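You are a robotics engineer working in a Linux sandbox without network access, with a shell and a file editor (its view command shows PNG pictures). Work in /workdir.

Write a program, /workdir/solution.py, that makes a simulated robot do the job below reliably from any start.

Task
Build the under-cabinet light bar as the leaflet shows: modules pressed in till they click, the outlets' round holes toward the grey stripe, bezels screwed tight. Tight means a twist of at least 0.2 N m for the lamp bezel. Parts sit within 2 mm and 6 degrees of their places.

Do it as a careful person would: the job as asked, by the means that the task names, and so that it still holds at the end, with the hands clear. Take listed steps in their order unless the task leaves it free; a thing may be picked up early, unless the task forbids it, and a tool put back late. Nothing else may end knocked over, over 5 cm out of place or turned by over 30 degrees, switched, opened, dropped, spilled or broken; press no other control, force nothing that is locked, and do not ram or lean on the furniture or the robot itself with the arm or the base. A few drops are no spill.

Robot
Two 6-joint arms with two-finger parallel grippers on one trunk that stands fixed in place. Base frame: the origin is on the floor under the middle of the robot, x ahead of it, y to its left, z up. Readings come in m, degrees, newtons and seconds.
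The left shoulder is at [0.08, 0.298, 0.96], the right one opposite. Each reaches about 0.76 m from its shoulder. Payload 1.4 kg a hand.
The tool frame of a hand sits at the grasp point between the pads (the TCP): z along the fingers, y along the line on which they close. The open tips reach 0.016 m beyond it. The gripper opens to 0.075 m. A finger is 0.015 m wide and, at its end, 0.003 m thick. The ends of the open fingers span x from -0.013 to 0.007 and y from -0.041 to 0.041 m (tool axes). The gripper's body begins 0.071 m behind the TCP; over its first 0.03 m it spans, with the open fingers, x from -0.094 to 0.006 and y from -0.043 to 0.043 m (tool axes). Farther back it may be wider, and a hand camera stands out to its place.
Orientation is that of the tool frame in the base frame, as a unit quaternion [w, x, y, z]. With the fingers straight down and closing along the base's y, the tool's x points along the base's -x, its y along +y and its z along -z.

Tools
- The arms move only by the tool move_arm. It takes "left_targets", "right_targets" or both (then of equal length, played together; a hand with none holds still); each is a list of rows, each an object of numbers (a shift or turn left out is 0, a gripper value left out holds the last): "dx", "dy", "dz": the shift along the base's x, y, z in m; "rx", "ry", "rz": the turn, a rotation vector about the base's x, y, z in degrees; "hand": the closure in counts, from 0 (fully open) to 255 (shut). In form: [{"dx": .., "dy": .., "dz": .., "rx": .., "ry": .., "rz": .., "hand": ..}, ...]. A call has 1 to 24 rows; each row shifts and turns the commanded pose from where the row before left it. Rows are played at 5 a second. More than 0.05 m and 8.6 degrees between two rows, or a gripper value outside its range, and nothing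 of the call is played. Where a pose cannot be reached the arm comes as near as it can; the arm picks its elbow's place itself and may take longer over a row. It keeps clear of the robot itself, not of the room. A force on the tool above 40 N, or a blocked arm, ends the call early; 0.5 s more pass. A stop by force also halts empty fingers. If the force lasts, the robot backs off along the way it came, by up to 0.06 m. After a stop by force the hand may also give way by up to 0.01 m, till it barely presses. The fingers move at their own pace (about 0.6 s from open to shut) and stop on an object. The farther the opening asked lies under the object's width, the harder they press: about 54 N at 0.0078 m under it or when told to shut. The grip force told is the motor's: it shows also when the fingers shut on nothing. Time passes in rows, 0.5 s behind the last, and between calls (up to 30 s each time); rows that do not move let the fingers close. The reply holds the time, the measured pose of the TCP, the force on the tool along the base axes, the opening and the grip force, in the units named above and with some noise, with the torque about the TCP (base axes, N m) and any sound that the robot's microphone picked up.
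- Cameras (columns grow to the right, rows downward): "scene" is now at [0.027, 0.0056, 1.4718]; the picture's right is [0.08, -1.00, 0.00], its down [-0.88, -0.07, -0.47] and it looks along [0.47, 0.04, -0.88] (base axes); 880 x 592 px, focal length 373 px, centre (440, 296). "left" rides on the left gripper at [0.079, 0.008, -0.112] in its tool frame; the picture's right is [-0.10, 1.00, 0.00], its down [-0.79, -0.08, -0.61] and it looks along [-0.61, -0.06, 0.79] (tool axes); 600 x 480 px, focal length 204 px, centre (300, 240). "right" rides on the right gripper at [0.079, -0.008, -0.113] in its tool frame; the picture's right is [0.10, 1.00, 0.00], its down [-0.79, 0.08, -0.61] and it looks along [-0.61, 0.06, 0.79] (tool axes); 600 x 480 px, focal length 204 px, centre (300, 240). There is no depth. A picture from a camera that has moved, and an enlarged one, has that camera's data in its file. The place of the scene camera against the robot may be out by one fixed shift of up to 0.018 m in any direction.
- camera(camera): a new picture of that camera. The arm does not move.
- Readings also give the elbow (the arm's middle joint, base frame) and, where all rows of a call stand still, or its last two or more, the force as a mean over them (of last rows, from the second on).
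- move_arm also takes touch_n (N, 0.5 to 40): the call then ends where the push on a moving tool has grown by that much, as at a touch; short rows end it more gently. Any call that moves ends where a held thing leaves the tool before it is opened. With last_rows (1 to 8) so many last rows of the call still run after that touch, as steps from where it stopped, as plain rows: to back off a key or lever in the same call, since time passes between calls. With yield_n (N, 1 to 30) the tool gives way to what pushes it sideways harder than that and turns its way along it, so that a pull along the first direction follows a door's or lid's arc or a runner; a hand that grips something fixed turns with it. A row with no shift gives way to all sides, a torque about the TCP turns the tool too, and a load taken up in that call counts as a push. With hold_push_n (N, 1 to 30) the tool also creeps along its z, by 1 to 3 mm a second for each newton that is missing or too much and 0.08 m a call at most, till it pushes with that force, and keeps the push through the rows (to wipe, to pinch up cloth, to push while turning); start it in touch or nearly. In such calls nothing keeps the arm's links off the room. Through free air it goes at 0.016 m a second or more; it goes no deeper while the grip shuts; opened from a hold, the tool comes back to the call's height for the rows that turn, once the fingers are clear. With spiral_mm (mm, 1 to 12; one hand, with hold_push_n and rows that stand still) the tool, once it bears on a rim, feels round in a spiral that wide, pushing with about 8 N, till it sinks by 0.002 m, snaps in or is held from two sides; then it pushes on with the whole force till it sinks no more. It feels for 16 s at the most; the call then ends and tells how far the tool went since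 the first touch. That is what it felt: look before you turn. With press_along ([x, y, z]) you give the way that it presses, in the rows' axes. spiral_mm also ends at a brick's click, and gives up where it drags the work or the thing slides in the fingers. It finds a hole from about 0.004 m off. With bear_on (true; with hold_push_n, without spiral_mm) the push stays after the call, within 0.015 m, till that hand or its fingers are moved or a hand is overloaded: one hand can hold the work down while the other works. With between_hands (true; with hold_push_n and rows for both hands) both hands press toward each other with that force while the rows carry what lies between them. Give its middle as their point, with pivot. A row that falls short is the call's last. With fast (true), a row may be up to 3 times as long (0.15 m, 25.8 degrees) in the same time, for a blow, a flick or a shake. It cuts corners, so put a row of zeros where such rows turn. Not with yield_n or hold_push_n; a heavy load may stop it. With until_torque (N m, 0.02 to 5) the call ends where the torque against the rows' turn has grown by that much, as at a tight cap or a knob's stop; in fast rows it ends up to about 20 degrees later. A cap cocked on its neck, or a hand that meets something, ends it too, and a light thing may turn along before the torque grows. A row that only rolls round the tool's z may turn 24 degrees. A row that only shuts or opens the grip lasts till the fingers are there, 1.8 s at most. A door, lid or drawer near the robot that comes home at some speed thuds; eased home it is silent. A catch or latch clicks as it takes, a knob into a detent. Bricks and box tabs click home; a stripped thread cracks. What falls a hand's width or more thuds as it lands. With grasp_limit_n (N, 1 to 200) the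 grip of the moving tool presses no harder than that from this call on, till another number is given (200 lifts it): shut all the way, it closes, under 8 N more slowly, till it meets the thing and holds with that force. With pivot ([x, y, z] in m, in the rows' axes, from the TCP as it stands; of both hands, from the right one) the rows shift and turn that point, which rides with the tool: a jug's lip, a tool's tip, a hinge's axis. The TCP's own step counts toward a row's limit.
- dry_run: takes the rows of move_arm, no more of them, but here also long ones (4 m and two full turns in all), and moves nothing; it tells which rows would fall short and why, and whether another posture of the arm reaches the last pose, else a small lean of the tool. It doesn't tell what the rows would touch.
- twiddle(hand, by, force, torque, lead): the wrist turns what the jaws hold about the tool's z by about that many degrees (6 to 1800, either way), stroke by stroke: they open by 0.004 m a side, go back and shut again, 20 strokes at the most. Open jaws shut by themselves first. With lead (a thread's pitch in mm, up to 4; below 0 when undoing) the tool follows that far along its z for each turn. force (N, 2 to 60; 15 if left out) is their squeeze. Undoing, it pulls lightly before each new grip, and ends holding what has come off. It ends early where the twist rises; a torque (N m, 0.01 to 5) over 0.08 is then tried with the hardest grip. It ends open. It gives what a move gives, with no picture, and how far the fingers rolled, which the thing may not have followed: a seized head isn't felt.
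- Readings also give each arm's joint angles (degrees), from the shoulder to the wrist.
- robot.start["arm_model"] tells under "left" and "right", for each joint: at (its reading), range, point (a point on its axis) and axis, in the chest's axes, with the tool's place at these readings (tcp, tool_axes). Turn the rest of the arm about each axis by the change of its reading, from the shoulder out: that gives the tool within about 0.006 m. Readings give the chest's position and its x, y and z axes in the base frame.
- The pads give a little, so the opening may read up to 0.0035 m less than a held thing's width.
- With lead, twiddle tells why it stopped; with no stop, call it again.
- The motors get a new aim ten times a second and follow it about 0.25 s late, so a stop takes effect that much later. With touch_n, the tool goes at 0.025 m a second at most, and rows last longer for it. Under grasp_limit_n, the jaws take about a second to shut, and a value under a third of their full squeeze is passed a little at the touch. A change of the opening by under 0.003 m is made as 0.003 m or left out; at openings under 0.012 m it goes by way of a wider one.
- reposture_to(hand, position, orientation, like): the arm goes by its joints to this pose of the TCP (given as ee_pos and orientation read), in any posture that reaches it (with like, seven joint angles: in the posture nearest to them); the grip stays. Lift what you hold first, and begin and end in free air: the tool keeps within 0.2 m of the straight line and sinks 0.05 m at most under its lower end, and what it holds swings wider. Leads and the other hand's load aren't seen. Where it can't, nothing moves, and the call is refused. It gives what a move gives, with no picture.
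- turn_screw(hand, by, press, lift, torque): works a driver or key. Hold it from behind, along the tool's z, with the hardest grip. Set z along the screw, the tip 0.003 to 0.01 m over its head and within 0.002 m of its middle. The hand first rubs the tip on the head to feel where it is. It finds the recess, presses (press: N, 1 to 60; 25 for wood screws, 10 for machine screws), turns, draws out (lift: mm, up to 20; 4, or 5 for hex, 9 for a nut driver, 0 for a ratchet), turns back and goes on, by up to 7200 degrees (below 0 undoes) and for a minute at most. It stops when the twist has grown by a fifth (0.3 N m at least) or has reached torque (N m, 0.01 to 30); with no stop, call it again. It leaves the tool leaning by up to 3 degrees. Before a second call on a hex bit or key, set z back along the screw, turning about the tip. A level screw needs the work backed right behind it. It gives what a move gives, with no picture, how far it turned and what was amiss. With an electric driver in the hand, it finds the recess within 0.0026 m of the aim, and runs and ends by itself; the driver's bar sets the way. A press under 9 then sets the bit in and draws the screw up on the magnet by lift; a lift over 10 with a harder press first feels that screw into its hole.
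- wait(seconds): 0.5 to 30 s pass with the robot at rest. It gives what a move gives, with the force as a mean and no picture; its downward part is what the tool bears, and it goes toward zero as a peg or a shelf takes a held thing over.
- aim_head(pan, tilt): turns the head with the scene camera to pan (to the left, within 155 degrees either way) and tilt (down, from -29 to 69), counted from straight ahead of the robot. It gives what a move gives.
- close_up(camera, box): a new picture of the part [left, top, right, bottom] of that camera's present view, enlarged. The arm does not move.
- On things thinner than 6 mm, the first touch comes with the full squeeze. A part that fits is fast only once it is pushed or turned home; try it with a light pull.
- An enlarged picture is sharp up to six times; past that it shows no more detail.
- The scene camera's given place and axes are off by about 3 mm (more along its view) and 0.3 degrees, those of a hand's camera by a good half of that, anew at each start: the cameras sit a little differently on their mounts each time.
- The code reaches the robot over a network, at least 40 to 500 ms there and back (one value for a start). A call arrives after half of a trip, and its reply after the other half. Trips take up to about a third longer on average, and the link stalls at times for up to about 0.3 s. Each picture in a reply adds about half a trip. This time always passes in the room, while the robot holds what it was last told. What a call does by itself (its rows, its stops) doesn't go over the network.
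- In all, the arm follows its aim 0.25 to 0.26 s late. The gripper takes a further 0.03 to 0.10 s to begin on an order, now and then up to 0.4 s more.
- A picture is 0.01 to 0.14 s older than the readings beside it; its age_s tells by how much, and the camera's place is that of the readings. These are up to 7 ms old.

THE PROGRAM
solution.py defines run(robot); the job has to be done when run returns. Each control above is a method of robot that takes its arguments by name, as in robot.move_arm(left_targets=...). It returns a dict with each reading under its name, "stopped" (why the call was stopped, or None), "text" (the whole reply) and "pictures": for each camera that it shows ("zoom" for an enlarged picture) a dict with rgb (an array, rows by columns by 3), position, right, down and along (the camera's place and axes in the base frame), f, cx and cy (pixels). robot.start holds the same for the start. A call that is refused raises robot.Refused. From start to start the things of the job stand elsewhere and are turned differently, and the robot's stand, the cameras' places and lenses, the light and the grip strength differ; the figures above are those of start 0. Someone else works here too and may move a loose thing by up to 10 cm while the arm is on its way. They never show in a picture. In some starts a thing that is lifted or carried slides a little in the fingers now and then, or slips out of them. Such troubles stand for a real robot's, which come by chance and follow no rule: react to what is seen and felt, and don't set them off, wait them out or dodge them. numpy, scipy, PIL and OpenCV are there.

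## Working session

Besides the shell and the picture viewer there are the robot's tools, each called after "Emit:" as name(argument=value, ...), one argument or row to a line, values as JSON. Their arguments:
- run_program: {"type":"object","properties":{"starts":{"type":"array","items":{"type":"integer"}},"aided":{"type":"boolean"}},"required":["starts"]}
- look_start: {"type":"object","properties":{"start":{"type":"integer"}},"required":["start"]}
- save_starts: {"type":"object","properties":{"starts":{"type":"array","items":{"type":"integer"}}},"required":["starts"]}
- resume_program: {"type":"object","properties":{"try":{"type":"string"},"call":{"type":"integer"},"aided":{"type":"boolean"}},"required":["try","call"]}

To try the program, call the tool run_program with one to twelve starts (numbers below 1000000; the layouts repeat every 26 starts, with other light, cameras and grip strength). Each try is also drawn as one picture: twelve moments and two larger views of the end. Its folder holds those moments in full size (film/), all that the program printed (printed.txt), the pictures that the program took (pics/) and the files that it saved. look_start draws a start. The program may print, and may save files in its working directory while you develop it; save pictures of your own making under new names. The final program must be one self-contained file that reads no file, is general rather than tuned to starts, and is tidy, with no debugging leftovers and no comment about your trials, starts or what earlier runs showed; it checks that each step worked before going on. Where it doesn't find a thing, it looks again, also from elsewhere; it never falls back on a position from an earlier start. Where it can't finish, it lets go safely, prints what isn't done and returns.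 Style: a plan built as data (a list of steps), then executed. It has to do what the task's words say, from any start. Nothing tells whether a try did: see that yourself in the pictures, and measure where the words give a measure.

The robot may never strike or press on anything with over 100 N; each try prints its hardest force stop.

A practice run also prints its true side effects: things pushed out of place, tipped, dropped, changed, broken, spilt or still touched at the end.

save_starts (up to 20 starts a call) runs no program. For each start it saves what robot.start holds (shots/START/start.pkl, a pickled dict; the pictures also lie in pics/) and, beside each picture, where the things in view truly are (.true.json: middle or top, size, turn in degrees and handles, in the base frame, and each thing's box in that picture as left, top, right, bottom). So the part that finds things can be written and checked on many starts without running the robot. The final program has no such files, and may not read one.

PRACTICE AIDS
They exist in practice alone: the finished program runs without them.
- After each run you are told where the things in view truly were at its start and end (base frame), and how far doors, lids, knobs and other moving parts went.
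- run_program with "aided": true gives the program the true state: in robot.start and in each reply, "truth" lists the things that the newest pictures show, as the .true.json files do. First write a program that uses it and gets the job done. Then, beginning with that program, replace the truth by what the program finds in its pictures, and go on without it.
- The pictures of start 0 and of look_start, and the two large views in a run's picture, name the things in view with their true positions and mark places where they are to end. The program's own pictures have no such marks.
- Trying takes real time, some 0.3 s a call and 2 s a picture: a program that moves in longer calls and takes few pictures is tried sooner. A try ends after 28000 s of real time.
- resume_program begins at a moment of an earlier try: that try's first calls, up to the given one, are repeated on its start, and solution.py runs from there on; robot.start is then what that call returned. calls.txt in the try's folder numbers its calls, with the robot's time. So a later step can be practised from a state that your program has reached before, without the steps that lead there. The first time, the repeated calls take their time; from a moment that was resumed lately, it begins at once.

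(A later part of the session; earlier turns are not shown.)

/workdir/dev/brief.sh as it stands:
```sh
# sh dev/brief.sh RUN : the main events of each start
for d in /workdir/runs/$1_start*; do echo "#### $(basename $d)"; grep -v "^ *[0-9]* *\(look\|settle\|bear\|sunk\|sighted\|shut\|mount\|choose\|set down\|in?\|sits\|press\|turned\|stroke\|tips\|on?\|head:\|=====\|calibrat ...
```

```bash
cd /workdir; sh dev/brief.sh 038 170 | grep -v "stray?\|examine\| far \|line up\|pinched" | cut -c1-190
```

```text
#### 038_start59
  30 survey 18 cover(466,-381) cover(711,302) outlet(709,-304) outlet(475,-39) usb(697,-91) switch(513,-299) lamp(377,-17) lamp(334,58) lamp(550,249) reflector(436,-109) 
 388 gather bezel [697.5 -15.2] 1005.5006337553549 1005.5078471436373
 388 drag right 0.8 [707.1 -10.9 789.5 -84.8  84.7   2.9] [-18.3  -8.2  -0. ]
 397   touch [ 1.7  1.  -0.9]
 398   drawn [-21.5  -8.4  -9.7]
 411 survey 12 lamp(377,-16) lamp(549,252) lamp(305,146)! reflector(437,-107) reflector(435,193) reflector(485,86) lens(361,-131) lens(377,-258) lens(510,-151) bezel(692,
 411 gather bezel [692.7 -14. ] 18.72655393971415 1005.6960514146037
1202 FINISHED
0:34@30 1:126@83 2:230@159 3:287@204 4:402@282 5:493@344 6:544@388 7:682@480 8:749@529 9:793@566 10:838@603 11:889@642 12:927@677 13:1000@729 14:1065@777 15:1123@823 16:1323@935 17:1535@1059
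#### 038_start62
  30 survey 18 cover(371,182)? cover(472,-353) outlet(702,-104) outlet(494,88) usb(710,-363) switch(573,-383) lamp(432,363) lamp(345,55) lamp(453,213) reflector(479,-247)
right end cover: the cover isn't where it was
  87 survey 17 cover(556,-346)! outlet(703,-108) outlet(497,85) usb(711,-367) switch(574,-386) lamp(348,54) lamp(457,209) lamp(436,359) reflector(472,-86) reflector(479,-
switch: the switch isn't where it was
 373 survey 13 switch(587,-397)! lamp(454,208) lamp(346,51) lamp(435,356) reflector(475,-253) reflector(467,-89) reflector(458,11) lens(387,-162) lens(468,-177) lens(687,
 458 gather bezel [694.  -24.2] 10.209159061395 1005.5072422419992
 480 gather bezel [692.3  67.9] 2.492247806375215 18.050055454568657
 504 gather bezel [786.1 174.9] 1007.0000029823657 1007.0000029823657
 504 drag left -1.5 [792.6 171.5 784.2  74.   75.8  26.9] [-34.5   5.9  -0. ]
 517   touch [ 0.4  0.3 -2.8]
 518   drawn [-32.9   3.7  -3.8]
 531 survey 12 lamp(454,205) lamp(344,50) lamp(436,355) reflector(473,-255) reflector(466,-92) reflector(457,9) lens(466,-178) lens(385,-163) lens(685,-257) bezel(327,-79
 531 gather bezel [792.5 169.5] 1007.0000006444546 1007.0000006444546
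 531 drag left -0.3 [788.1 166.9 784.5  73.9  78.9  29.5] [-34.5   6.1  -0. ]
 540   touch [ 0.3  2.3 -3.1]
 541   drawn [-37.3   7.3 -10.9]
 554 survey 12 lamp(346,50) lamp(456,205) lamp(438,354) reflector(473,-255) reflector(467,-92) reflector(459,9) lens(467,-179) lens(386,-164) lens(686,-258) bezel(328,-79
 554 gather bezel [794.2 189.9] 1007.0001297215689 1007.0001297215689
 561 gather bezel [792.  190.8] 1007.0001400982416 1007.0001400982416
 561 drag left -0.8 [787.8 188.6 784.9  76.2  79.   29.4] [-34.6   5.2  -0. ]
 570   touch [-0.7  0.5 -5. ]
 571   drawn [-38.7  -0.3 -10.1]
 584 survey 12 lamp(345,50) lamp(456,205) lamp(437,354) reflector(473,-255) reflector(467,-92) reflector(458,9) lens(467,-179) lens(386,-164) lens(686,-257) bezel(327,-79
 584 gather bezel [797.9 142.4] 1007.0000514983149 1007.0000514983149
 591 gather bezel [794.6 142.9] 1007.0000664053672 1007.0000664053672
 591 drag left 3.9 [790.1 141.6 784.3  75.4  74.2  25.3] [-27.9  21.1  -0. ]
 602   touch [ 1.7  2.7 -5.3]
 603   drawn [-28.9  16.1  -4.8]
 616 survey 12 lamp(346,50) lamp(456,205) lamp(438,354) reflector(473,-255) reflector(467,-92) reflector(459,9) lens(467,-179) lens(386,-164) lens(686,-258) bezel(328,-79
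 616 gather bezel [794.2 142.5] 1007.0000664938359 1007.0000664938359
 616 drag left 3.8 [789.7 141.1 784.2  75.4  74.1  25.2] [-27.9  21.1  -0. ]
 624   touch [ 0.3  3.4 -4.5]
 625   drawn [-28.5  18.3  -5.2]
 638 survey 12 lamp(346,50) lamp(456,205) lamp(438,354) reflector(473,-255) reflector(467,-92) reflector(459,9) lens(467,-179) lens(387,-164) lens(686,-258) bezel(328,-79
 638 gather bezel [792.9 143.8] 1007.0000828464983 1007.0000828464983
 638 drag left 3.4 [788.3 142.5 784.2  75.4  74.2  25.3] [-27.9  21.1  -0. ]
 646   touch [-0.1  2.6 -4.2]
 647   drawn [-28.2  15.1  -4.6]
 660 survey 12 lamp(347,50) lamp(439,354) lamp(457,205) reflector(474,-255) reflector(467,-92) reflector(459,9) lens(387,-164) lens(467,-178) lens(686,-258) bezel(329,-79
 660 gather bezel [808.8 150.6] 1007.0000618934546 1007.0000618934546
 667 gather bezel [805.4 151.8] 1007.0000808731336 1007.0000808731336
 667 drag left 3.2 [789.9 152.6 784.2  74.9  74.8  25.8] [-34.3   6.8  -0. ]
 678   touch [-0.   2.9 -2.4]
 679   drawn [-45.8  12.6 -27. ]
 692 survey 11 lamp(347,50) lamp(439,354) lamp(457,205) reflector(473,-256) reflector(468,-92) reflector(460,8) lens(387,-164) lens(467,-179) lens(686,-258) bezel(329,-79
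 692 survey 0 lamp(347,50) lamp(439,354) lamp(457,205) reflector(473,-256) reflector(468,-92) reflector(460,8) lens(387,-164) lens(467,-179) lens(686,-258) bezel(329,-79)
 697 survey 7 lamp(347,50) lamp(439,354) lamp(457,205) reflector(473,-256) reflector(468,-92) reflector(460,8) lens(387,-164) lens(467,-179) lens(686,-258) bezel(329,-79)
 697 survey 0 lamp(347,50) lamp(439,354) lamp(457,205) reflector(473,-256) reflector(468,-92) reflector(460,8) lens(387,-164) lens(467,-179) lens(686,-258) bezel(329,-79)
 704 survey 6 lamp(347,50) lamp(439,354) lamp(457,205) reflector(473,-256) reflector(468,-92) reflector(460,8) lens(387,-164) lens(467,-179) lens(686,-258) bezel(329,-79)
 704 survey 0 lamp(347,50) lamp(439,354) lamp(457,205) reflector(473,-256) reflector(468,-92) reflector(460,8) lens(387,-164) lens(467,-179) lens(686,-258) bezel(329,-79)
 711 survey 6 lamp(347,50) lamp(439,354) lamp(457,205) reflector(473,-256) reflector(468,-92) reflector(460,8) lens(387,-164) lens(467,-179) lens(686,-258) bezel(329,-79)
 711 survey 0 lamp(347,50) lamp(439,354) lamp(457,205) reflector(473,-256) reflector(468,-92) reflector(460,8) lens(387,-164) lens(467,-179) lens(686,-258) bezel(329,-79)
 718 survey 6 lamp(347,50) lamp(439,354) lamp(457,205) reflector(473,-256) reflector(468,-92) reflector(460,8) lens(387,-164) lens(467,-179) lens(686,-258) bezel(329,-79)
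 718 survey 0 lamp(347,50) lamp(439,354) lamp(457,205) reflector(473,-256) reflector(468,-92) reflector(460,8) lens(387,-164) lens(467,-179) lens(686,-258) bezel(329,-79)
 814   ** stopped in row 4 (right hand): the arm was blocked; the commanded pose is now the measured one
right bezel: no bezel was found
1389 survey 0
1389 survey 1 bezel on its side(834,172)!
right bezel: the bezel isn't where it was
1407 survey 0
1407 survey 1 bezel on its side(834,172)!
right bezel: the bezel isn't where it was
1424 survey 0
1424 survey 1 bezel on its side(834,172)!
right bezel: the bezel isn't where it was
1441 survey 0
1441 survey 1 bezel on its side(835,172)!
right bezel: the bezel isn't where it was
1458 survey 0
1458 survey 1 bezel on its side(834,172)!
1464 drag left 2010.0 [831.1 174.7 814.4  12.6 155.5  -2.7] [-19.7   3.2  -0. ]
right bezel: the bezel is out of reach
1475 survey 0 bezel on its side(830,174)
1475 drag left 2010.0 [831.1 174.7 814.4  12.6 155.5  -2.7] [-19.7   3.2  -0. ]
right bezel: the bezel is out of reach
1483 survey 0 bezel on its side(830,174)
1483 drag left 2009.5 [831.1 174.7 814.4  12.6 155.5  -2.7] [-28.9  19.7  -0. ]
right bezel: the bezel is out of reach
1491 survey 0 bezel on its side(830,174)
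1491 drag left 2010.0 [831.1 174.7 814.4  12.6 155.5  -2.7] [-19.7   3.2  -0. ]
right bezel: the bezel is out of reach
1499 survey 0 bezel on its side(830,174)
1499 drag left 2009.5 [831.1 174.7 814.4  12.6 155.5  -2.7] [-28.9  19.7  -0. ]
right bezel: the bezel is out of reach
1507 survey 0 bezel on its side(830,174)
1507 drag left 2010.0 [831.1 174.7 814.4  12.6 155.5  -2.7] [-19.7   3.2  -0. ]
right bezel: the bezel is out of reach
1515 survey 0 bezel on its side(830,174)
1515 drag left 2009.5 [831.1 174.7 814.4  12.6 155.5  -2.7] [-28.9  19.7  -0. ]
right bezel: the bezel is out of reach
1523 survey 0 bezel on its side(830,174)
1523 drag left 2009.5 [831.1 174.7 814.4  12.6 155.5  -2.7] [-28.9  19.7  -0. ]
right bezel: the bezel is out of reach
1531 survey 0 bezel on its side(830,174)
1531 drag left 2010.0 [831.1 174.7 814.4  12.6 155.5  -2.7] [-19.7   3.2  -0. ]
right bezel: the bezel is out of reach
1532 GAVE UP
0:34@30 1:91@67 t1:105@75 2:234@154 3:325@219 4:431@292 5:522@355 t2:530@361 6:664@458 7:1194@775 8:1276@836 9:1322@873 10:1369@910 11:1418@948 12:1456@982 13:1541@1043 14:1615@1096 15:1681@
#### 038_start63
  30 survey 18 cover(489,261) cover(736,-320) outlet(341,-82) outlet(642,36) usb(710,-400) switch(368,-365) lamp(250,219) lamp(386,126) lamp(427,26) reflector(363,-219) r
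second outlet: the outlet faces the wrong way
 290 survey 15 outlet(345,-121) usb(707,-398) switch(366,-362) lamp(249,219) lamp(426,27) lamp(385,126) reflector(363,-217) reflector(438,-116) reflector(318,38) lens(267
left lens: the lens isn't where it was
 668 survey 6 lens(629,-189) lens(617,-307) lens(202,-141)! bezel(540,-339) bezel(283,125) bezel(566,258)
right lens: the lens isn't where it was
 798 survey 4 lens(201,-142)! bezel(540,-341) bezel(283,125) bezel(566,256)
right lens: the lens isn't where it was
 819 survey 4 lens(201,-142)! bezel(540,-341) bezel(283,125) bezel(566,256)
right lens: the lens isn't where it was
 836 survey 4 lens(201,-142)! bezel(540,-341) bezel(283,125) bezel(566,256)
 836 survey 0 bezel(540,-341) bezel(283,125) bezel(566,256)
 841 survey 1 bezel(540,-341) bezel(283,125) bezel(566,256)
 841 survey 0 bezel(540,-341) bezel(283,125) bezel(566,256)
 848 survey 1 bezel(540,-341) bezel(283,125) bezel(566,256)
 848 survey 0 bezel(540,-341) bezel(283,125) bezel(566,256)
 855 survey 4 bezel(540,-341) bezel(283,125) bezel(566,256)
 855 survey 0 bezel(540,-341) bezel(283,125) bezel(566,256)
 862 survey 3 bezel(540,-341) bezel(283,125) bezel(566,256)
 862 survey 0 bezel(540,-341) bezel(283,125) bezel(566,256)
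right lens: no lens was found
 872 survey 4 lens(202,-143)! bezel(540,-341) bezel(283,125) bezel(566,256)
 872 survey 0 bezel(540,-341) bezel(283,125) bezel(566,256)
 877 survey 1 bezel(540,-341) bezel(283,125) bezel(566,256)
 877 survey 0 bezel(540,-341) bezel(283,125) bezel(566,256)
 884 survey 1 bezel(540,-341) bezel(283,125) bezel(566,256)
 884 survey 1 lens(511,-325)! bezel(540,-341) bezel(283,125) bezel(566,256)
right lens: the lens isn't where it was
 901 survey 4 lens(202,-143)! bezel(540,-340) bezel(283,125) bezel(566,256)
 901 survey 1 lens(508,-339)! bezel(540,-340) bezel(283,125) bezel(566,256)
right lens: the lens isn't where it was
 918 survey 4 lens(202,-143)! bezel(540,-340) bezel(283,125) bezel(566,256)
 918 survey 1 lens(506,-337)! bezel(540,-340) bezel(283,125) bezel(566,256)
right lens: the lens isn't where it was
 941 survey 4 lens(202,-143)! bezel(540,-340) bezel(282,124) bezel(566,256)
 941 survey 1 lens(507,-339)! bezel(540,-340) bezel(282,124) bezel(566,256)
right lens: the lens isn't where it was
 958 survey 4 lens(202,-143)! bezel(540,-340) bezel(283,124) bezel(566,256)
 958 survey 1 lens(507,-338)! bezel(540,-340) bezel(283,124) bezel(566,256)
right lens: the lens isn't where it was
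 975 survey 4 lens(202,-143)! bezel(540,-340) bezel(283,124) bezel(566,256)
 975 survey 1 lens(508,-339)! bezel(540,-340) bezel(283,124) bezel(566,256)
right lens: the lens isn't where it was
 992 survey 4 lens(202,-143)! bezel(541,-340) bezel(283,124) bezel(566,256)
 992 survey 1 lens(507,-339)! bezel(541,-340) bezel(283,124) bezel(566,256)
right lens: the lens isn't where it was
1009 survey 4 lens(202,-143)! bezel(541,-340) bezel(283,124) bezel(566,256)
1009 survey 1 lens(510,-327)! bezel(541,-340) bezel(283,124) bezel(566,256)
right lens: the lens isn't where it was
1026 survey 4 lens(202,-143)! bezel(541,-340) bezel(283,124) bezel(566,256)
1026 survey 1 lens(510,-327)! bezel(541,-340) bezel(283,124) bezel(566,256)
right lens: the lens isn't where it was
1043 survey 4 lens(202,-143)! bezel(541,-340) bezel(282,123) bezel(566,256)
1043 survey 0 bezel(541,-340) bezel(282,123) bezel(566,256)
1048 survey 1 bezel(541,-340) bezel(282,123) bezel(566,256)
1048 survey 0 bezel(541,-340) bezel(282,123) bezel(566,256)
1055 survey 1 bezel(541,-340) bezel(282,123) bezel(566,256)
1055 survey 0 bezel(541,-340) bezel(282,123) bezel(566,256)
1062 survey 5 bezel(541,-340) bezel(282,123) bezel(566,256)
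1062 survey 0 bezel(541,-340) bezel(282,123) bezel(566,256)
1069 survey 3 bezel(541,-340) bezel(282,123) bezel(566,256)
1069 survey 0 bezel(541,-340) bezel(282,123) bezel(566,256)
right lens: no lens was found
1072 GAVE UP
0:36@30 1:140@116 2:233@189 3:312@249 t1:339@269 4:424@329 5:489@375 6:536@413 7:590@453 8:653@499 9:698@537 10:747@574 11:792@610 12:832@645 t2:850@654 13:955@731 14:1018@780 t3:1024@787 t4
#### 038_start64
  30 survey 18 cover(553,428) cover(689,-185)? outlet(470,0) outlet(584,-208) usb(292,-123) switch(378,-177) lamp(392,142) lamp(427,293) lamp(385,23) reflector(446,202) r
 387 gather lens [691.5 -27.1] 9.702287817690978 1005.5004367061454
 538 gather bezel [677.2 103.4] 1.36946685551476 4.5412338448161655
1198 FINISHED
0:40@30 1:167@116 2:287@185 3:389@248 4:500@313 5:556@349 6:614@387 7:739@459 8:791@496 9:856@538 10:966@604 11:1012@639 12:1073@678 13:1168@736 14:1246@785 15:1331@839 16:1558@953 17:1766@1
```

```bash
cd /workdir; python dev/stats.py 038
```

```text
## 038_start59
lcov:TTis rcov:TTiis(-0.5 -0.2 -2.5 2) fout:Tis sout:TTis Umod:TTis sswi:Tiis llam:TTis mlam:Tis rlam:Tis lref:Tis mref:Tis rref:Tis llen:Tis mlen:Tis rlen:Tis lbez:Ti!1078!1082s mbez:Ti!1087!1101s rbez:TTi!1070!1074s
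## 038_start62
lcov:Tis(-0.2 1.1 1.1 2) rcov: rcov:TTis fout:TTis sout:TTis Umod:TTis sswi: sswi:TTTis llam:TTTiis mlam:Tis(0.0 0.1 2.6 1)p rlam:Tis lref:Tis mref:Tis rref:Tis llen:Tis mlen:Tis rlen:Tis lbez:Ti!1073!1078s mbez:Ti!1086!1101s(-0.2 -1.3 0.4 0) rbez: rbez: rbez: rbez: rbez: rbez: rbez: rbez: rbez: rbez: rbez: rbez: rbez: rbez:
## 038_start63
lcov:Tiiiis(-0.2 0.5 -0.2 2) rcov:TTiis fout:Tis(0.2 0.3 2.6 3)p sout:T sout:Tis Umod:Tis sswi:Tis llam:Tis(0.0 0.1 1.5 1) mlam:Tis rlam:Tis(0.2 -0.2 1.7 1) lref:Tis mref:Tis rref:Tis llen: llen:Tiis mlen:Tis rlen: rlen: rlen: rlen: rlen: rlen: rlen: rlen: rlen: rlen: rlen: rlen: rlen: rlen:
## 038_start64
lcov:Tiiiis rcov:TTis fout:TTis sout:TTis(0.2 0.1 2.5 3) Umod:Tis sswi:Tis llam:TTis mlam:Tis rlam:Tis lref:TTis mref:Tis rref:Tis llen:Tis(-0.8 -0.5 1.5 1) mlen:Tis(-0.4 -1.5 0.5 0) rlen:Tis lbez:Ti!1069!1072s mbez:Ti!1073!1078s rbez:Ti!1075!1081s
part 597 [0.63, 0.77, 0.83] 0.07 62:75 rcov; 0.17 63:806 rlen; 0.20 63:654 llen; 0.20 63:825 rlen; 0.22 62:361 sswi; 0.25 62:1447 rbez; 0.25 63:964 rlen; 0.26 63:787 rlen; 0.26 63:998 rlen; 0.28 62:1396 rbez;
bar 380 [0.69, 0.81, 0.86] 0.00 59:34 lcov; 0.00 62:406 sswi; 0.00 63:124 rcov; 0.00 63:338 Umod; 0.00 63:787 rlen; 0.00 63:825 rlen; 0.00 64:319 Umod; 0.45 62:125 rcov; 0.59 64:355 sswi; 0.61 64:848 lbez;
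```

```bash
cd /workdir; grep -n "left lens" runs/038_start63/out.txt | head; awk '$1>=650 && $1<=830' runs/038_start63/out.txt | grep -v "settle\|bear\|pinched" | cut -c1-170 | head -70; ls runs/038_start63/fits | awk -F_ '$1>=650 && $1<=840' | tr '\n' ' '; ls runs/038_start63/pics | head -8; cat runs/038_start63/printed.txt | head
```

```text
414: 645 ===== left lens
417:left lens: the lens isn't where it was
421: 668 ===== left lens
 654   look 0.20 [-0. -0. -0.  0.  0.  0.] bar 0.76 [526.6 -27.2   0.2]
 654 CKPT t2 t=850
 668 head: bar 0.87 0.87 [526.6 -28.8   0. ] [526.6 -28.7   0. ]
 668 survey 6 lens(629,-189) lens(617,-307) lens(202,-141)! bezel(540,-339) bezel(283,125) bezel(566,258)
 668 ===== left lens
 668 choose lens [ 617.9 -307.5    0. ] right [ 3.8 54.   0.  45.   0. ]
 673   look 0.44 [-0.4  0.9  0.   0.   0.   0. ] bar 0.71 [526.6 -28.9   0. ]
 673   sighted lens [-0.4  0.9  0.   0.   0.   0. ] facing 1.00
 676   look 0.43 [-0.5  0.9  0.   0.   0.   0. ]
 677   shut 37.5
 679   look 0.88 [-1.5 -0.4  1.   0.  -2.1  0. ]
 679   mount cost 5.8 of 10.2 held [-0.4  0.4  2.3  0.3  2.1  0.3]
 685   far 0.71 0.76 jump 16.1
 685   look 0.81 [-1.8 -0.4  1.   0.  -2.1  0. ] bar 0.71 [523.8 -29.2  -0.2]
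 686   look 0.81 [-0.3 -1.5  0.5  0.4  0.3  0. ]
 686   beneath reflector 0.81 yellow 0.44 [-0.3 -1.5  0.5  0.4  0.3  0. ]
 689   look 0.85 [-1.7 -0.3  1.  -0.  -2.1  0. ] bar 0.86 [524.5 -29.4   0.1]
 696   look 0.84 [-1.3 -0.3  1.  -0.1 -2.4  0. ] bar 0.87 [523.6 -28.9  -0. ]
 696   on? [ 2.7 -1.3  5.8  0.1 -0.7  0.2]
 700   look 0.86 [-1.3 -0.3  0.9 -0.1 -2.3  0. ] bar 0.85 [524.2 -29.2   0.1]
 707   look 0.85 [-2.  -0.4  1.1 -0.2 -3.2 -0. ] bar 0.84 [523.9 -27.9  -0.1]
 707   on? [-1.9 -0.9  1.7 -0.3 -0.8  0.2]
 710   line up 67.80843797952899 19.80843797952899 42
 716   look 0.71 [ 0.6 -0.2  1.  -0.1 -1.9  0. ] bar 0.81 [523.6 -28.2  -0. ]
 731   look 0.74 [-0.3 -0.7  0.9  1.2 -1.2  0. ] bar 0.82 [523.7 -28.2  -0. ]
 731   sits [-0.3 -0.7  0.9  1.2 -1.2  0. ]
 731 CKPT 13 t=955
 731 ===== middle lens
 731 choose lens [ 629.6 -189.1    0. ] right [ 0.9 54.  30.  27.   0. ]
 737   look 0.89 [-1.6  1.4 -0.   0.   0.   0. ] bar 0.89 [525.  -29.3   0.3]
 737   sighted lens [-1.6  1.4 -0.   0.   0.   0. ] facing 1.00
 740   look 0.76 [-1.6  1.4 -0.   0.   0.   0. ]
 741   shut 37.5
 743   look 0.75 [ 0.1  0.   0.   0.9 -0.6  0. ]
 743   mount cost 2.1 of 8.8 held [ 0.7  0.2  1.1  0.5  0.8 -0.2]
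 748   look 0.81 [ 0.1 -0.  -0.   0.8 -0.6  0. ] bar 0.90 [525.6 -29.7   0.2]
 749   look 0.87 [-0.2  0.3  0.5  0.  -0.1  0. ]
 749   beneath reflector 0.87 yellow 0.55 [-0.2  0.3  0.5  0.  -0.1  0. ]
 752   look 0.79 [ 0.1 -0.1  0.   0.7 -0.7  0. ] bar 0.92 [525.6 -29.2   0.2]
 759   look 0.76 [ 0.1 -0.   0.1  1.1 -1.4  0. ] bar 0.90 [526.  -30.2   0.1]
 759   on? [ 0.6  0.4  0.5  0.6 -0.7  0.1]
 762   line up 83.99384118424518 -18.00615881575482 24
 768   look 0.75 [-0.8  0.9  1.2  0.6  0.   0. ] bar 0.95 [525.6 -29.2   0.2]
 780   look 0.82 [ 0.  -0.6  0.4 -0.  -0.   0. ] bar 0.97 [525.5 -29.7   0.2]
 780   sits [ 0.  -0.6  0.4 -0.  -0.   0. ]
 780 CKPT 14 t=1018
 780 ===== right lens
 780 choose lens [ 202.2 -141.6    0. ] left [ 11.9  54.  210.   48.    0. ]
 785   examine lens [ 202.2 -141.6    0. ] 0.00 0.23 -13.6
 785   examine lens [ 217.7 -143.6  180. ] 0.27 0.26 -8.8
 785   examine lens on its side [ 206.6 -141.1  150. ] 0.21 0.24 -12.8
 785   examine lens upside down [ 219.7 -144.1  180. ] 0.23 0.20 -22.1
 787   look 0.26 [0. 0. 0. 0. 0. 0.] bar 0.00 [525.5 -29.7   0.2]
 787 CKPT t3 t=1024
 798 head: bar 0.87 0.87 [526.4 -29.7  -0. ] [526.4 -29.8  -0. ]
 798 survey 4 lens(201,-142)! bezel(540,-341) bezel(283,125) bezel(566,256)
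 798 ===== right lens
 798 choose lens [ 201.2 -142.6    0. ] left [ 12.3  54.  210.   51.    0. ]
 804   examine lens [ 201.2 -142.6    0. ] 0.00 0.19 -18.2
 804   examine lens [ 220.2 -133.1  180. ] 0.08 0.18 -19.1
 804   examine lens on its side [ 210.7 -135.2  176.5] 0.12 0.18 -21.4
 804   examine lens upside down [ 221.7 -133.1  180. ] 0.09 0.16 -27.3
 806   look 0.17 [-0. -0. -0.  0.  0.  0.] bar 0.84 [526.3 -29.7  -0. ]
 806 CKPT t4 t=1058
 819 head: bar 0.87 0.87 [526.3 -29.7  -0. ] [526.3 -29.7  -0. ]
 819 survey 4 lens(201,-142)! bezel(540,-341) bezel(283,125) bezel(566,256)
 819 ===== right lens
 819 choose lens [ 201.2 -142.6    0. ] left [ 12.3  54.  210.   51.    0. ]
 823   examine lens [ 201.2 -142.6    0. ] 0.00 0.23 -12.9
 823   examine lens [ 205.2 -139.1  180. ] 0.19 0.23 -12.5
0654_look.jpg 0668_survey.jpg 0673_look.jpg 0676_look.jpg 0679_look.jpg 0685_look.jpg 0686_look.jpg 0689_look.jpg 0696_look.jpg 0700_look.jpg 0707_look.jpg 0716_look.jpg 0731_look.jpg 0737_look.jpg 0740_look.jpg 0743_look.jpg 0748_look.jpg 0749_look.jpg 0752_look.jpg 0759_look.jpg 0768_look.jpg 0780_look.jpg 0787_look.jpg 0798_survey.jpg 0806_look.jpg 0819_survey.jpg 0825_look.jpg 0836_survey.jpg 000_left.json
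000_left.png
000_right.json
000_right.png
000_scene.json
000_scene.png
005_scene.json
005_scene.png
```

View /workdir/runs/038_start63/film.png

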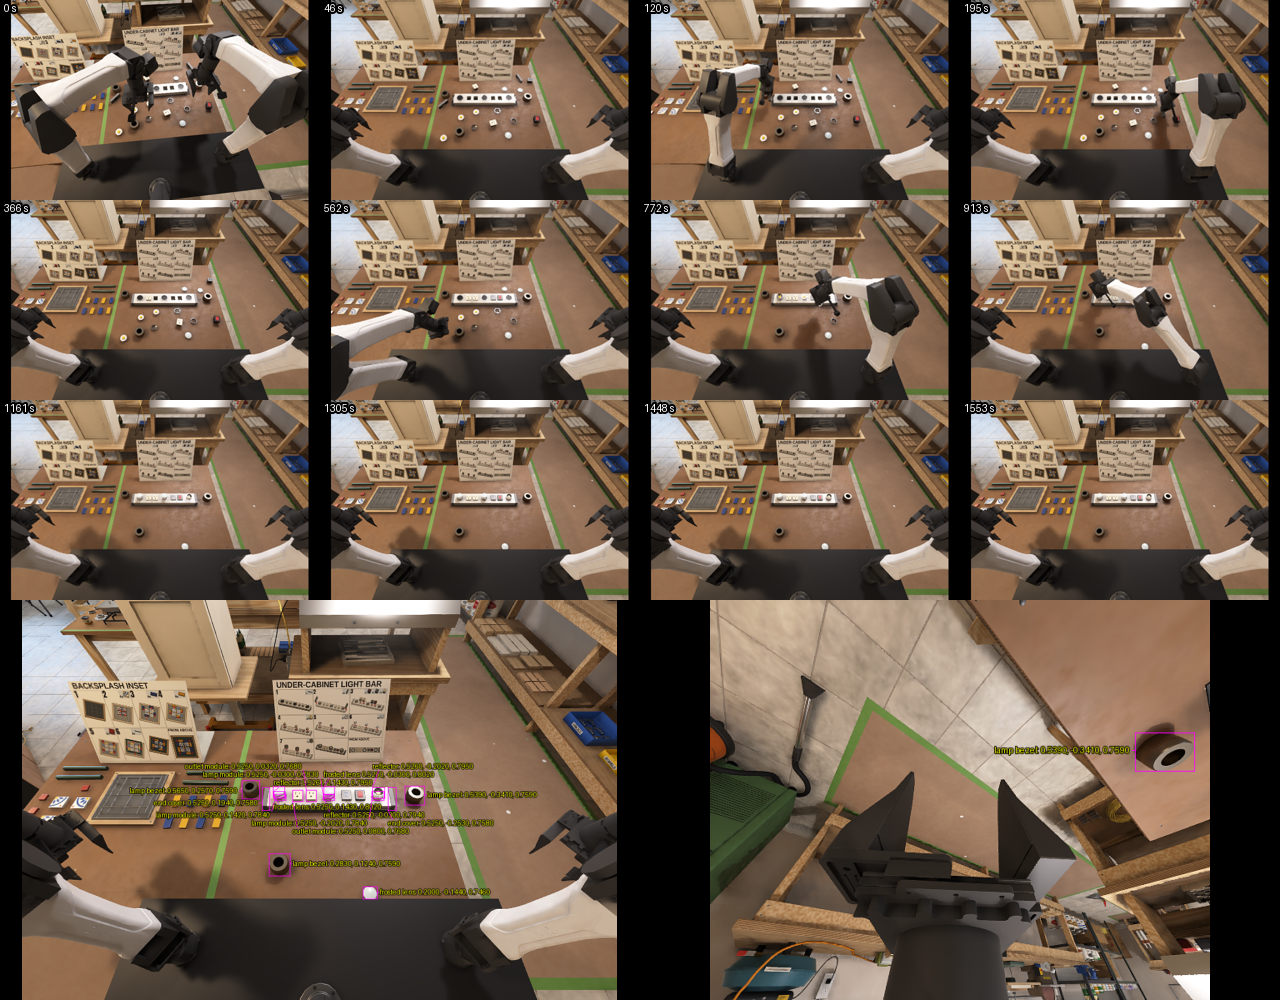

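```bash
cd /workdir; python dev/sheet.py /tmp/s.png 420 runs/038_start63/fits/0787_look.jpg runs/038_start63/fits/0806_look.jpg runs/038_start63/fits/0825_look.jpg runs/038_start63/fits/0798_survey.jpg; cat src/f_survey.py
```

```text
# ---------------------------------------------------------------- the table seen from the head

AREA_X, AREA_Y = (0.16, 0.86), (-0.60, 0.60)
MAP_SCALE = 1400
OUTLINES = [("lens", 10.05, 180, ("lamp", "reflector", "lens")), ("bezel", 39, 180, ("bezel",)),
            ("outlet", 32.05, 7.5, ("outlet",)), ("cover", 29.9, 5, ("cover",))]
LEAST_MATCH = {"lamp": 0.55, "reflector": 0.38, "lens": 0.65, "bezel": 0.47, "outlet": 0.42, "cover": 0.45}
HALF_TURN = upright(0, 0, 0, 180)


class Part:
    """A loose part. Its form is its kind when it is upright, else the way in which it has fallen.

    It is checked once that form is certain. An outlet's or a cover's yaw may be out by a half turn till it is sure.
    """

    def __init__(self, form, pose, facing=1.0, checked=False):
        self.kind = FALLS[form].kind if form in FALLS else form
        self.form, self.pose, self.checked, self.belief, self.set_downs = form, pose, checked, 0.0, 0
        self.weigh(facing)

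    @property
    def sure(self):
        return self.checked and self.belief > 0.3

    @property
    def standing(self):
        return self.form == self.kind and self.pose[2, 3] < TABLE_Z + 1.5 * MM and lean_of(self.pose) < 2

    @property
    def middle(self):
        return apply(self.pose, SHAPES[self.form].middle)

    def near(self, other, distance):
        return norm((self.middle - other.middle)[:2]) < distance

    def weigh(self, facing):
        """Adds what a picture tells of the way it faces. Tells whether the pose stays."""
        belief = self.belief + facing
        self.pose, self.belief = self.pose if belief >= 0 else self.pose @ HALF_TURN, min(abs(belief), 1.5)
        return belief >= 0


def overhead(pictures, camera_pose):
    """The head's pictures joined into one that looks straight down from the same eye."""
    eye, axes = camera_pose[:3, 3], np.array([[0.0, -1, 0], [-1, 0, 0], [0, 0, -1]])
    f, centre = MAP_SCALE * (eye[2] - TABLE_Z), MAP_SCALE * np.array([AREA_Y[1] - eye[1], AREA_X[1] - eye[0]])
    size = tuple(int(MAP_SCALE * np.ptp(span)) for span in (AREA_Y, AREA_X))
    rgb = np.zeros((size[1], size[0], 3), np.uint8)

    def lens(focal, middle):
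        return np.array([[focal, 0, middle[0] - 0.5], [0, focal, middle[1] - 0.5], [0, 0, 1]])

    for picture in pictures:
        warp = lens(picture.f, picture.centre) @ camera_pose[:3, :3].T @ axes @ np.linalg.inv(lens(f, centre))
        cv2.warpPerspective(picture.rgb, warp, size, rgb, cv2.INTER_LINEAR | cv2.WARP_INVERSE_MAP,
                            cv2.BORDER_TRANSPARENT)
    return Picture("map", {"rgb": rgb, "f": f, "cx": centre[0], "cy": centre[1], "position": eye,
                           "right": axes[:, 0], "down": axes[:, 1], "along": axes[:, 2]})


def search_outline(view, samples, height, yaws, count):
    """The best upright poses anywhere on the table for level edges at one height."""
    field = cv2.resize(cv2.GaussianBlur(view.field(), (0, 0), 1.0), None, fx=0.5, fy=0.5,
                       interpolation=cv2.INTER_AREA)
    eye = view.read[:3, 3]
    scale = view.f / (eye[2] - height) / 2
    scores = []
    for yaw in yaws:
        points, tangents = ((samples[:, k:k + 3] @ turn(2, yaw).T)[:, 1::-1] * -1 for k in (0, 3))
        pixels = np.rint(points * scale).astype(int)
        half = abs(pixels).max(0)
        template = np.zeros((2 * half[1] + 1, 2 * half[0] + 1, 4), np.float32)
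        code = edge_code(np.c_[tangents[:, 1], -tangents[:, 0]], samples[:, 9]) / len(samples)
        np.add.at(template, tuple((pixels + half).T[::-1]), code)
        padded = cv2.copyMakeBorder(field, half[1], half[1], half[0], half[0], cv2.BORDER_CONSTANT)
        scores.append(cv2.matchTemplate(padded, template, cv2.TM_CCORR))
    scores = np.array(scores)
    best = scores.max(0)
    found = []
    for row, column in peaks(best, count, 15):
        y, x = eye[1::-1] - (np.array([column, row]) + 0.5 - view.centre / 2) / scale
        found.append((best[row, column], x, y, yaws[scores[:, row, column].argmax()]))
    return found


def slide(view, edges, pose, span):
    """The pose moved along its y to where the edges (camera axes) suit the picture best."""
    steps = np.arange(-span, span + 1)[:, None] * MM * pose[:3, 1]
    return shifted(pose, steps[shift_scores(view, edges, steps @ view.read[:3, :3]).argmax()])


def find_bar(view, built, about=0.0):
    """The housing's pose, turned about so: found by its level edges, and lengthwise by those that run across."""
    level = built.samples[(abs(built.samples[:, 2]) < 7 * MM) & (built.samples[:, 9] != 0)]
    yaw = search_outline(view, level, BAR_Z, about + np.arange(-60, 61, 3), 1)[0][3]
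    _, x, y, yaw = search_outline(view, level, BAR_Z, yaw + np.arange(-2, 2.1), 1)[0]
    pose = upright(x, y, BAR_Z, yaw)
    seen = inverse(view.read) @ pose
    edges = visible_edges(view, built, seen)
    return slide(view, edges[abs(edges[:, 3:6] @ seen[:3, 1]) < 0.7], pose, 0 if built is BAR else 80)


def match_shape(view, shape, x, y, yaws, span, blockers, step=1):
    """Score and pose of the best fit of a whole shape that lies on the table with its middle near a place."""
    back, origin = inverse(view.read), frame(shape.middle * (-1, -1, 0))
    steps = np.arange(-span, span + 0.1, step) * MM
    shifts = np.array([(a, b, 0) for a in steps for b in steps])
    best = (0.0, None)
    for yaw in yaws:
        pose = upright(x, y, TABLE_Z, yaw) @ origin
        edges = visible_edges(view, shape, back @ pose, blockers)
        if len(edges) > 40:
            scores = shift_scores(view, edges, shifts @ back[:3, :3].T)
            if scores.max() > best[0]:
                best = (float(scores.max()), shifted(pose, shifts[scores.argmax()]))
    return best


def match_forms(view, kind, x, y, span, blockers):
    """Score and best fit for each way in which such a part can lie near a place."""
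    for form in [kind] + [name for name, fall in FALLS.items() if fall.kind == kind]:
        shape = WHOLE.get(form, SHAPES[form])
        even = kind in ROUND and abs(shape.rest[2, 2]) > 0.99
        _, pose = match_shape(view, shape, x, y, [180] if even else np.arange(0, 360, 7.5), span, blockers, 1.5)
        if pose is not None:
            yaws = [180] if even else yaw_of(pose) + np.arange(-6, 7, 2)
            score, pose = match_shape(view, shape, *apply(pose, shape.middle)[:2], yaws, 2, blockers, 0.5)
            yield score, Part(form, pose, 0)


def colours(picture, pose, points):
    """Colours at points (mm) of a thing whose pose is given in the camera's axes."""
    return picture.sample(picture.project(apply(pose, np.array(points, float) * MM))[None])[0]


def ring(radius, z):
    return [(radius * math.cos(a), radius * math.sin(a), z) for a in np.arange(12) * np.pi / 6]


def patch(x, y, z, count=5):
    return list(itertools.product(*(np.linspace(np.min(v), np.max(v), count if np.ptp(v) else 1) for v in (x, y, z))))


def tint(rgb, table):
    """Brightness, warmth and greenness of colours against the table's."""
    red, green, blue = np.moveaxis(np.log(np.asarray(rgb, np.float32) + 4) - np.log(table + 4), -1, 0)
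    return (red + green + blue) / 3, red - blue, green - (red + blue) / 2


def colour_fits(kind, shade):
    """Whether a thing's colours, given by shade for points on it, suit this kind."""
    def grey(points, darkest):
        light, warmth, green = np.median(shade(points), 1)
        return light > darkest and warmth < -0.2 and abs(green) < 0.12

    if kind == "bezel":
        return np.median(shade(ring(8, 39))[0]) < np.median(shade(ring(21, 39))[0]) - 0.6
    if kind == "cover":
        return grey(patch((-35, 35), (-3, 3), 30), -0.8)
    if kind == "outlet":
        return grey(patch((-17, 17), (-12, 12), 32, 2) + patch(0, (-14, 14), 32, 2), -1.2)
    z = 18 if kind == "lamp" else 12
    light, _, green = shade(patch((-9, 9), (-9, 9), z, 9))
    yellow = np.percentile(green, 92) - np.percentile(green, 10) > 0.1 and np.median(light) > 0
    even = np.ptp(np.percentile(np.r_[light, shade(ring(14, 11))[0]], (8, 92))) < 0.25 and np.median(light) > 0.1
    if kind == "lamp":
        return yellow and grey(ring(15, 15.6), -0.2)
    if kind == "lens":
        return even and not yellow and grey(ring(14, 11), 0.1)
    return not even and not yellow and np.median(shade(ring(17.8, 10.9))[1]) < -0.1


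def module_kind(shade, eye):
    """Which module it is; eye is the camera's place in the module's axes."""
    if np.median(shade(patch((-9, 9), (-6, 6), 35))[2]) < -0.12:
        return "switch"
    if abs(eye[0]) > abs(eye[1]):
        side = patch(math.copysign(21, eye[0]), (-12, 12), 26.5)
    else:
        side = patch((-15, 15), math.copysign(17.5, eye[1]), 26.5)
    light = np.median(shade(side)[0]) + np.median(shade(patch((-17, 17), (-12, 12), 32, 2))[0])
    return "outlet" if light > 0.48 else "usb"


def slot_sense(picture, pose, eye):
    """Which way a cover faces, by whether the slot's two edges show on its near side."""
    bands = [np.log(colours(picture, pose, patch(x, math.copysign(7.75, eye[1]), (3, 19))) + 6)
             for x in ((-17.5, -15.5), (-10, -8), (8, 10), (15.5, 17.5))]
    contrast = min(np.percentile(abs(a - b).max(1), 65) for a, b in (bands[:2], bands[2:]))
    slot = np.clip((contrast - 0.15) * 10, -1, 1) * np.clip(abs(eye[1]) * 6 - 0.8, 0, 1)
    return -np.sign(eye[1]) * slot * (1 if slot > 0 else np.clip(abs(unit(eye[:2])[1]) * 4 - 2.2, 0, 1))


def seam_sense(picture, pose, eye):
    """Which way a cover faces, by the seam on its near end: that lies toward its closed side."""
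    across = np.linspace(-3.5, 3.5, 29)
    face = colours(picture, pose, [(math.copysign(40, eye[0]), y, z) for z in range(6, 21) for y in across])
    profile = np.log(face.mean(1) + 6).reshape(-1, len(across)).mean(0)
    ridge = abs(2 * profile[3:-3] - profile[:-6] - profile[6:])
    behind, ahead = ridge[:8].max(), ridge[-8:].max()
    return 3 * (ahead - behind) / (ahead + behind + 0.08) * np.clip(abs(eye[0]) * 5 - 1, 0, 1)


def facing(kind, picture, pose):
    """Above 0 if an outlet's hole or a cover's slot is where its shape has it, below 0 if opposite."""
    if kind == "outlet":
        ahead, behind = (np.sort(colours(picture, pose, patch((6.5 * s, 10 * s), (-1.5, 1.5), 32)).mean(1))[12]
                         for s in (1, -1))
        return float((behind - ahead) / (max(ahead, behind) + 5))
    if kind == "cover":
        eye = unit(inverse(pose)[:3, 3] - (0, 0, 15 * MM))
        return float(slot_sense(picture, pose, eye) + (seam_sense(picture, pose, eye) if picture.hand else 0))
    return 1.0


def yaw_by_stripe(view, bar):
    """The housing's yaw at which its x points away from the grey stripe."""
    yaw = wrap(yaw_of(bar), 180)
    seen = inverse(view.read) @ upright(*bar[:3, 3], yaw)
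    side = [np.median(colours(view, seen, patch(-40, (-200, 200), z, 40))) for z in range(-22, -7)]
    return yaw if min(side) < 0.8 * np.median(side) else yaw + 180


def table_colour(view, bar):
    seen = inverse(view.read) @ frame(bar[:3, 3])
    for depth in (-60, 250):
        found = colours(view, seen, patch((-300, depth), (-BAR_END, BAR_END), -33, 20))
        if found.any(1).mean() > 0.5:
            break
    return np.median(found[found.any(1)], 0)


def find_parts(view, bar):
    """Every upright part on the table, the clearest first."""
    back, table = inverse(view.read), table_colour(view, bar)
    blockers = [(BAR, back @ bar, 1 * MM)]
    found = []
    for outline, height, step, kinds in OUTLINES:
        samples = SHAPES[outline].samples
        top = samples[(abs(samples[:, 2] - height * MM) < 0.2 * MM) & (samples[:, 5] == 0)]
        places = search_outline(view, top, TABLE_Z + height * MM, np.arange(0, 180, step), 30)
        for (score, x, y, yaw), kind in itertools.product(places, kinds):
            if score < 0.3 or (abs(apply(inverse(bar), (x, y, 0))[:2]) < (45 * MM, (BAR_END + 16) * MM)).all():
                continue
            yaws = [0] if kind in ROUND else yaw + step * np.array([-0.35, 0, 0.35])
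            score, pose = match_shape(view, SHAPES[kind], x, y, yaws, 5 if kind == "lamp" else 3, blockers)

            def shade(points):
                return np.array(tint(colours(view, back @ pose, points), table))

            if score > LEAST_MATCH[kind] and colour_fits(kind, shade):
                name = module_kind(shade, inverse(back @ pose)[:3, 3]) if kind == "outlet" else kind
                if name == "usb" and abs(facing("outlet", view, back @ pose)) > 0.5:
                    name = "outlet"
                found.append((score, Part(name, pose, facing(name, view, back @ pose))))
    parts = []
    for _, part in sorted(found, key=lambda entry: -entry[0]):
        if not any(part.near(other, 33 * MM) for other in parts):
            parts.append(part)
    return parts


def blank(image, view, shape, pose, border):
    """Wipes a thing's outline, and so many pixels round it, off an image that matches the view."""
    outline = cv2.convexHull(view.project(apply(inverse(view.read) @ pose, shape.corners)).astype(np.int32))
    cv2.fillConvexPoly(image, outline, 0)
    cv2.polylines(image, [outline], True, 0, 2 * border)


def find_strays(view, kind, things, expected):
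    """Parts of a kind, lying in any way, that would account for edges off the known things; the likeliest first."""
    free = np.ones(view.rgb.shape[:2], np.float32)
    for shape, pose in things:
        blank(free, view, shape, pose, 14 if np.ptp(shape.corners) > 0.2 else 4)
    view, eye, found = view.masked(free), view.read[:3, 3], []
    busy = cv2.GaussianBlur((view.field()[..., :2] ** 2).sum(2), (0, 0), 20)
    blockers = [(shape, inverse(view.read) @ pose, 1 * MM) for shape, pose in things[:1]]
    pixels = np.indices(busy.shape) - view.centre[::-1, None, None]
    x, y = eye[:2, None, None] - pixels * (eye[2] - TABLE_Z - 12 * MM) / view.f
    nearness = 1 / (1 + ((x - expected[0]) ** 2 + (y - expected[1]) ** 2) / 0.4 ** 2)
    for spot in map(tuple, peaks(busy * nearness ** 3, 5, 31)):
        options = list(match_forms(view, kind, x[spot], y[spot], 15, blockers))
        log("  stray?", "%d %d busy %.3f" % (x[spot] * 1000, y[spot] * 1000, busy[spot]), *["%s %.2f" % (p.form[len(kind):], s) for s, p in options])  #D
        score, part = max(options, key=lambda option: option[0], default=(0, None))
        found.append((score * nearness[spot], part))
    return [part for score, part in sorted(found, key=lambda option: -option[0]) if score > 0.3]


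def find_clutter(view, bar, parts):
    """Heights of the coloured things that lie on the table, over the overhead picture's pixels."""
    coloured = abs(tint(cv2.GaussianBlur(view.image, (0, 0), 2), table_colour(view, bar))[2]) > 0.1
    coloured[:, ndimage.binary_dilation(coloured.mean(0) > 0.5, iterations=8)] = False
    coloured = cv2.morphologyEx(coloured.astype(np.uint8), cv2.MORPH_OPEN, np.ones((5, 5), np.uint8))
    for part in parts:
        blank(coloured, view, SHAPES[part.form], part.pose, 12)
    return coloured * np.float32(0.016)


def find_leaflet(view, bar):
    """The pose of the leaflet's foot: the nearest long straight edge behind the housing."""
    level = LEAFLET.samples[:, 2] == 0
    lines = [line for line in search_outline(view, LEAFLET.samples[level], TABLE_Z, np.arange(-6, 6.1, 0.5), 60)
             if line[1] > bar[0, 3] + 0.1]
    _, x, y, yaw = min((line for line in lines if line[0] > 0.75 * lines[0][0]), key=lambda line: line[1],
                       default=(0, AREA_X[1], 0, 0))
    foot, sides = upright(x, y, TABLE_Z, yaw), LEAFLET.samples[~level]
    seen = inverse(view.read) @ foot
    edges = np.c_[apply(seen, sides[:, :3]), sides[:, 3:6] @ seen[:3, :3].T, sides[:, [9, 11]]]
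    return slide(view, edges, foot, 200)
```

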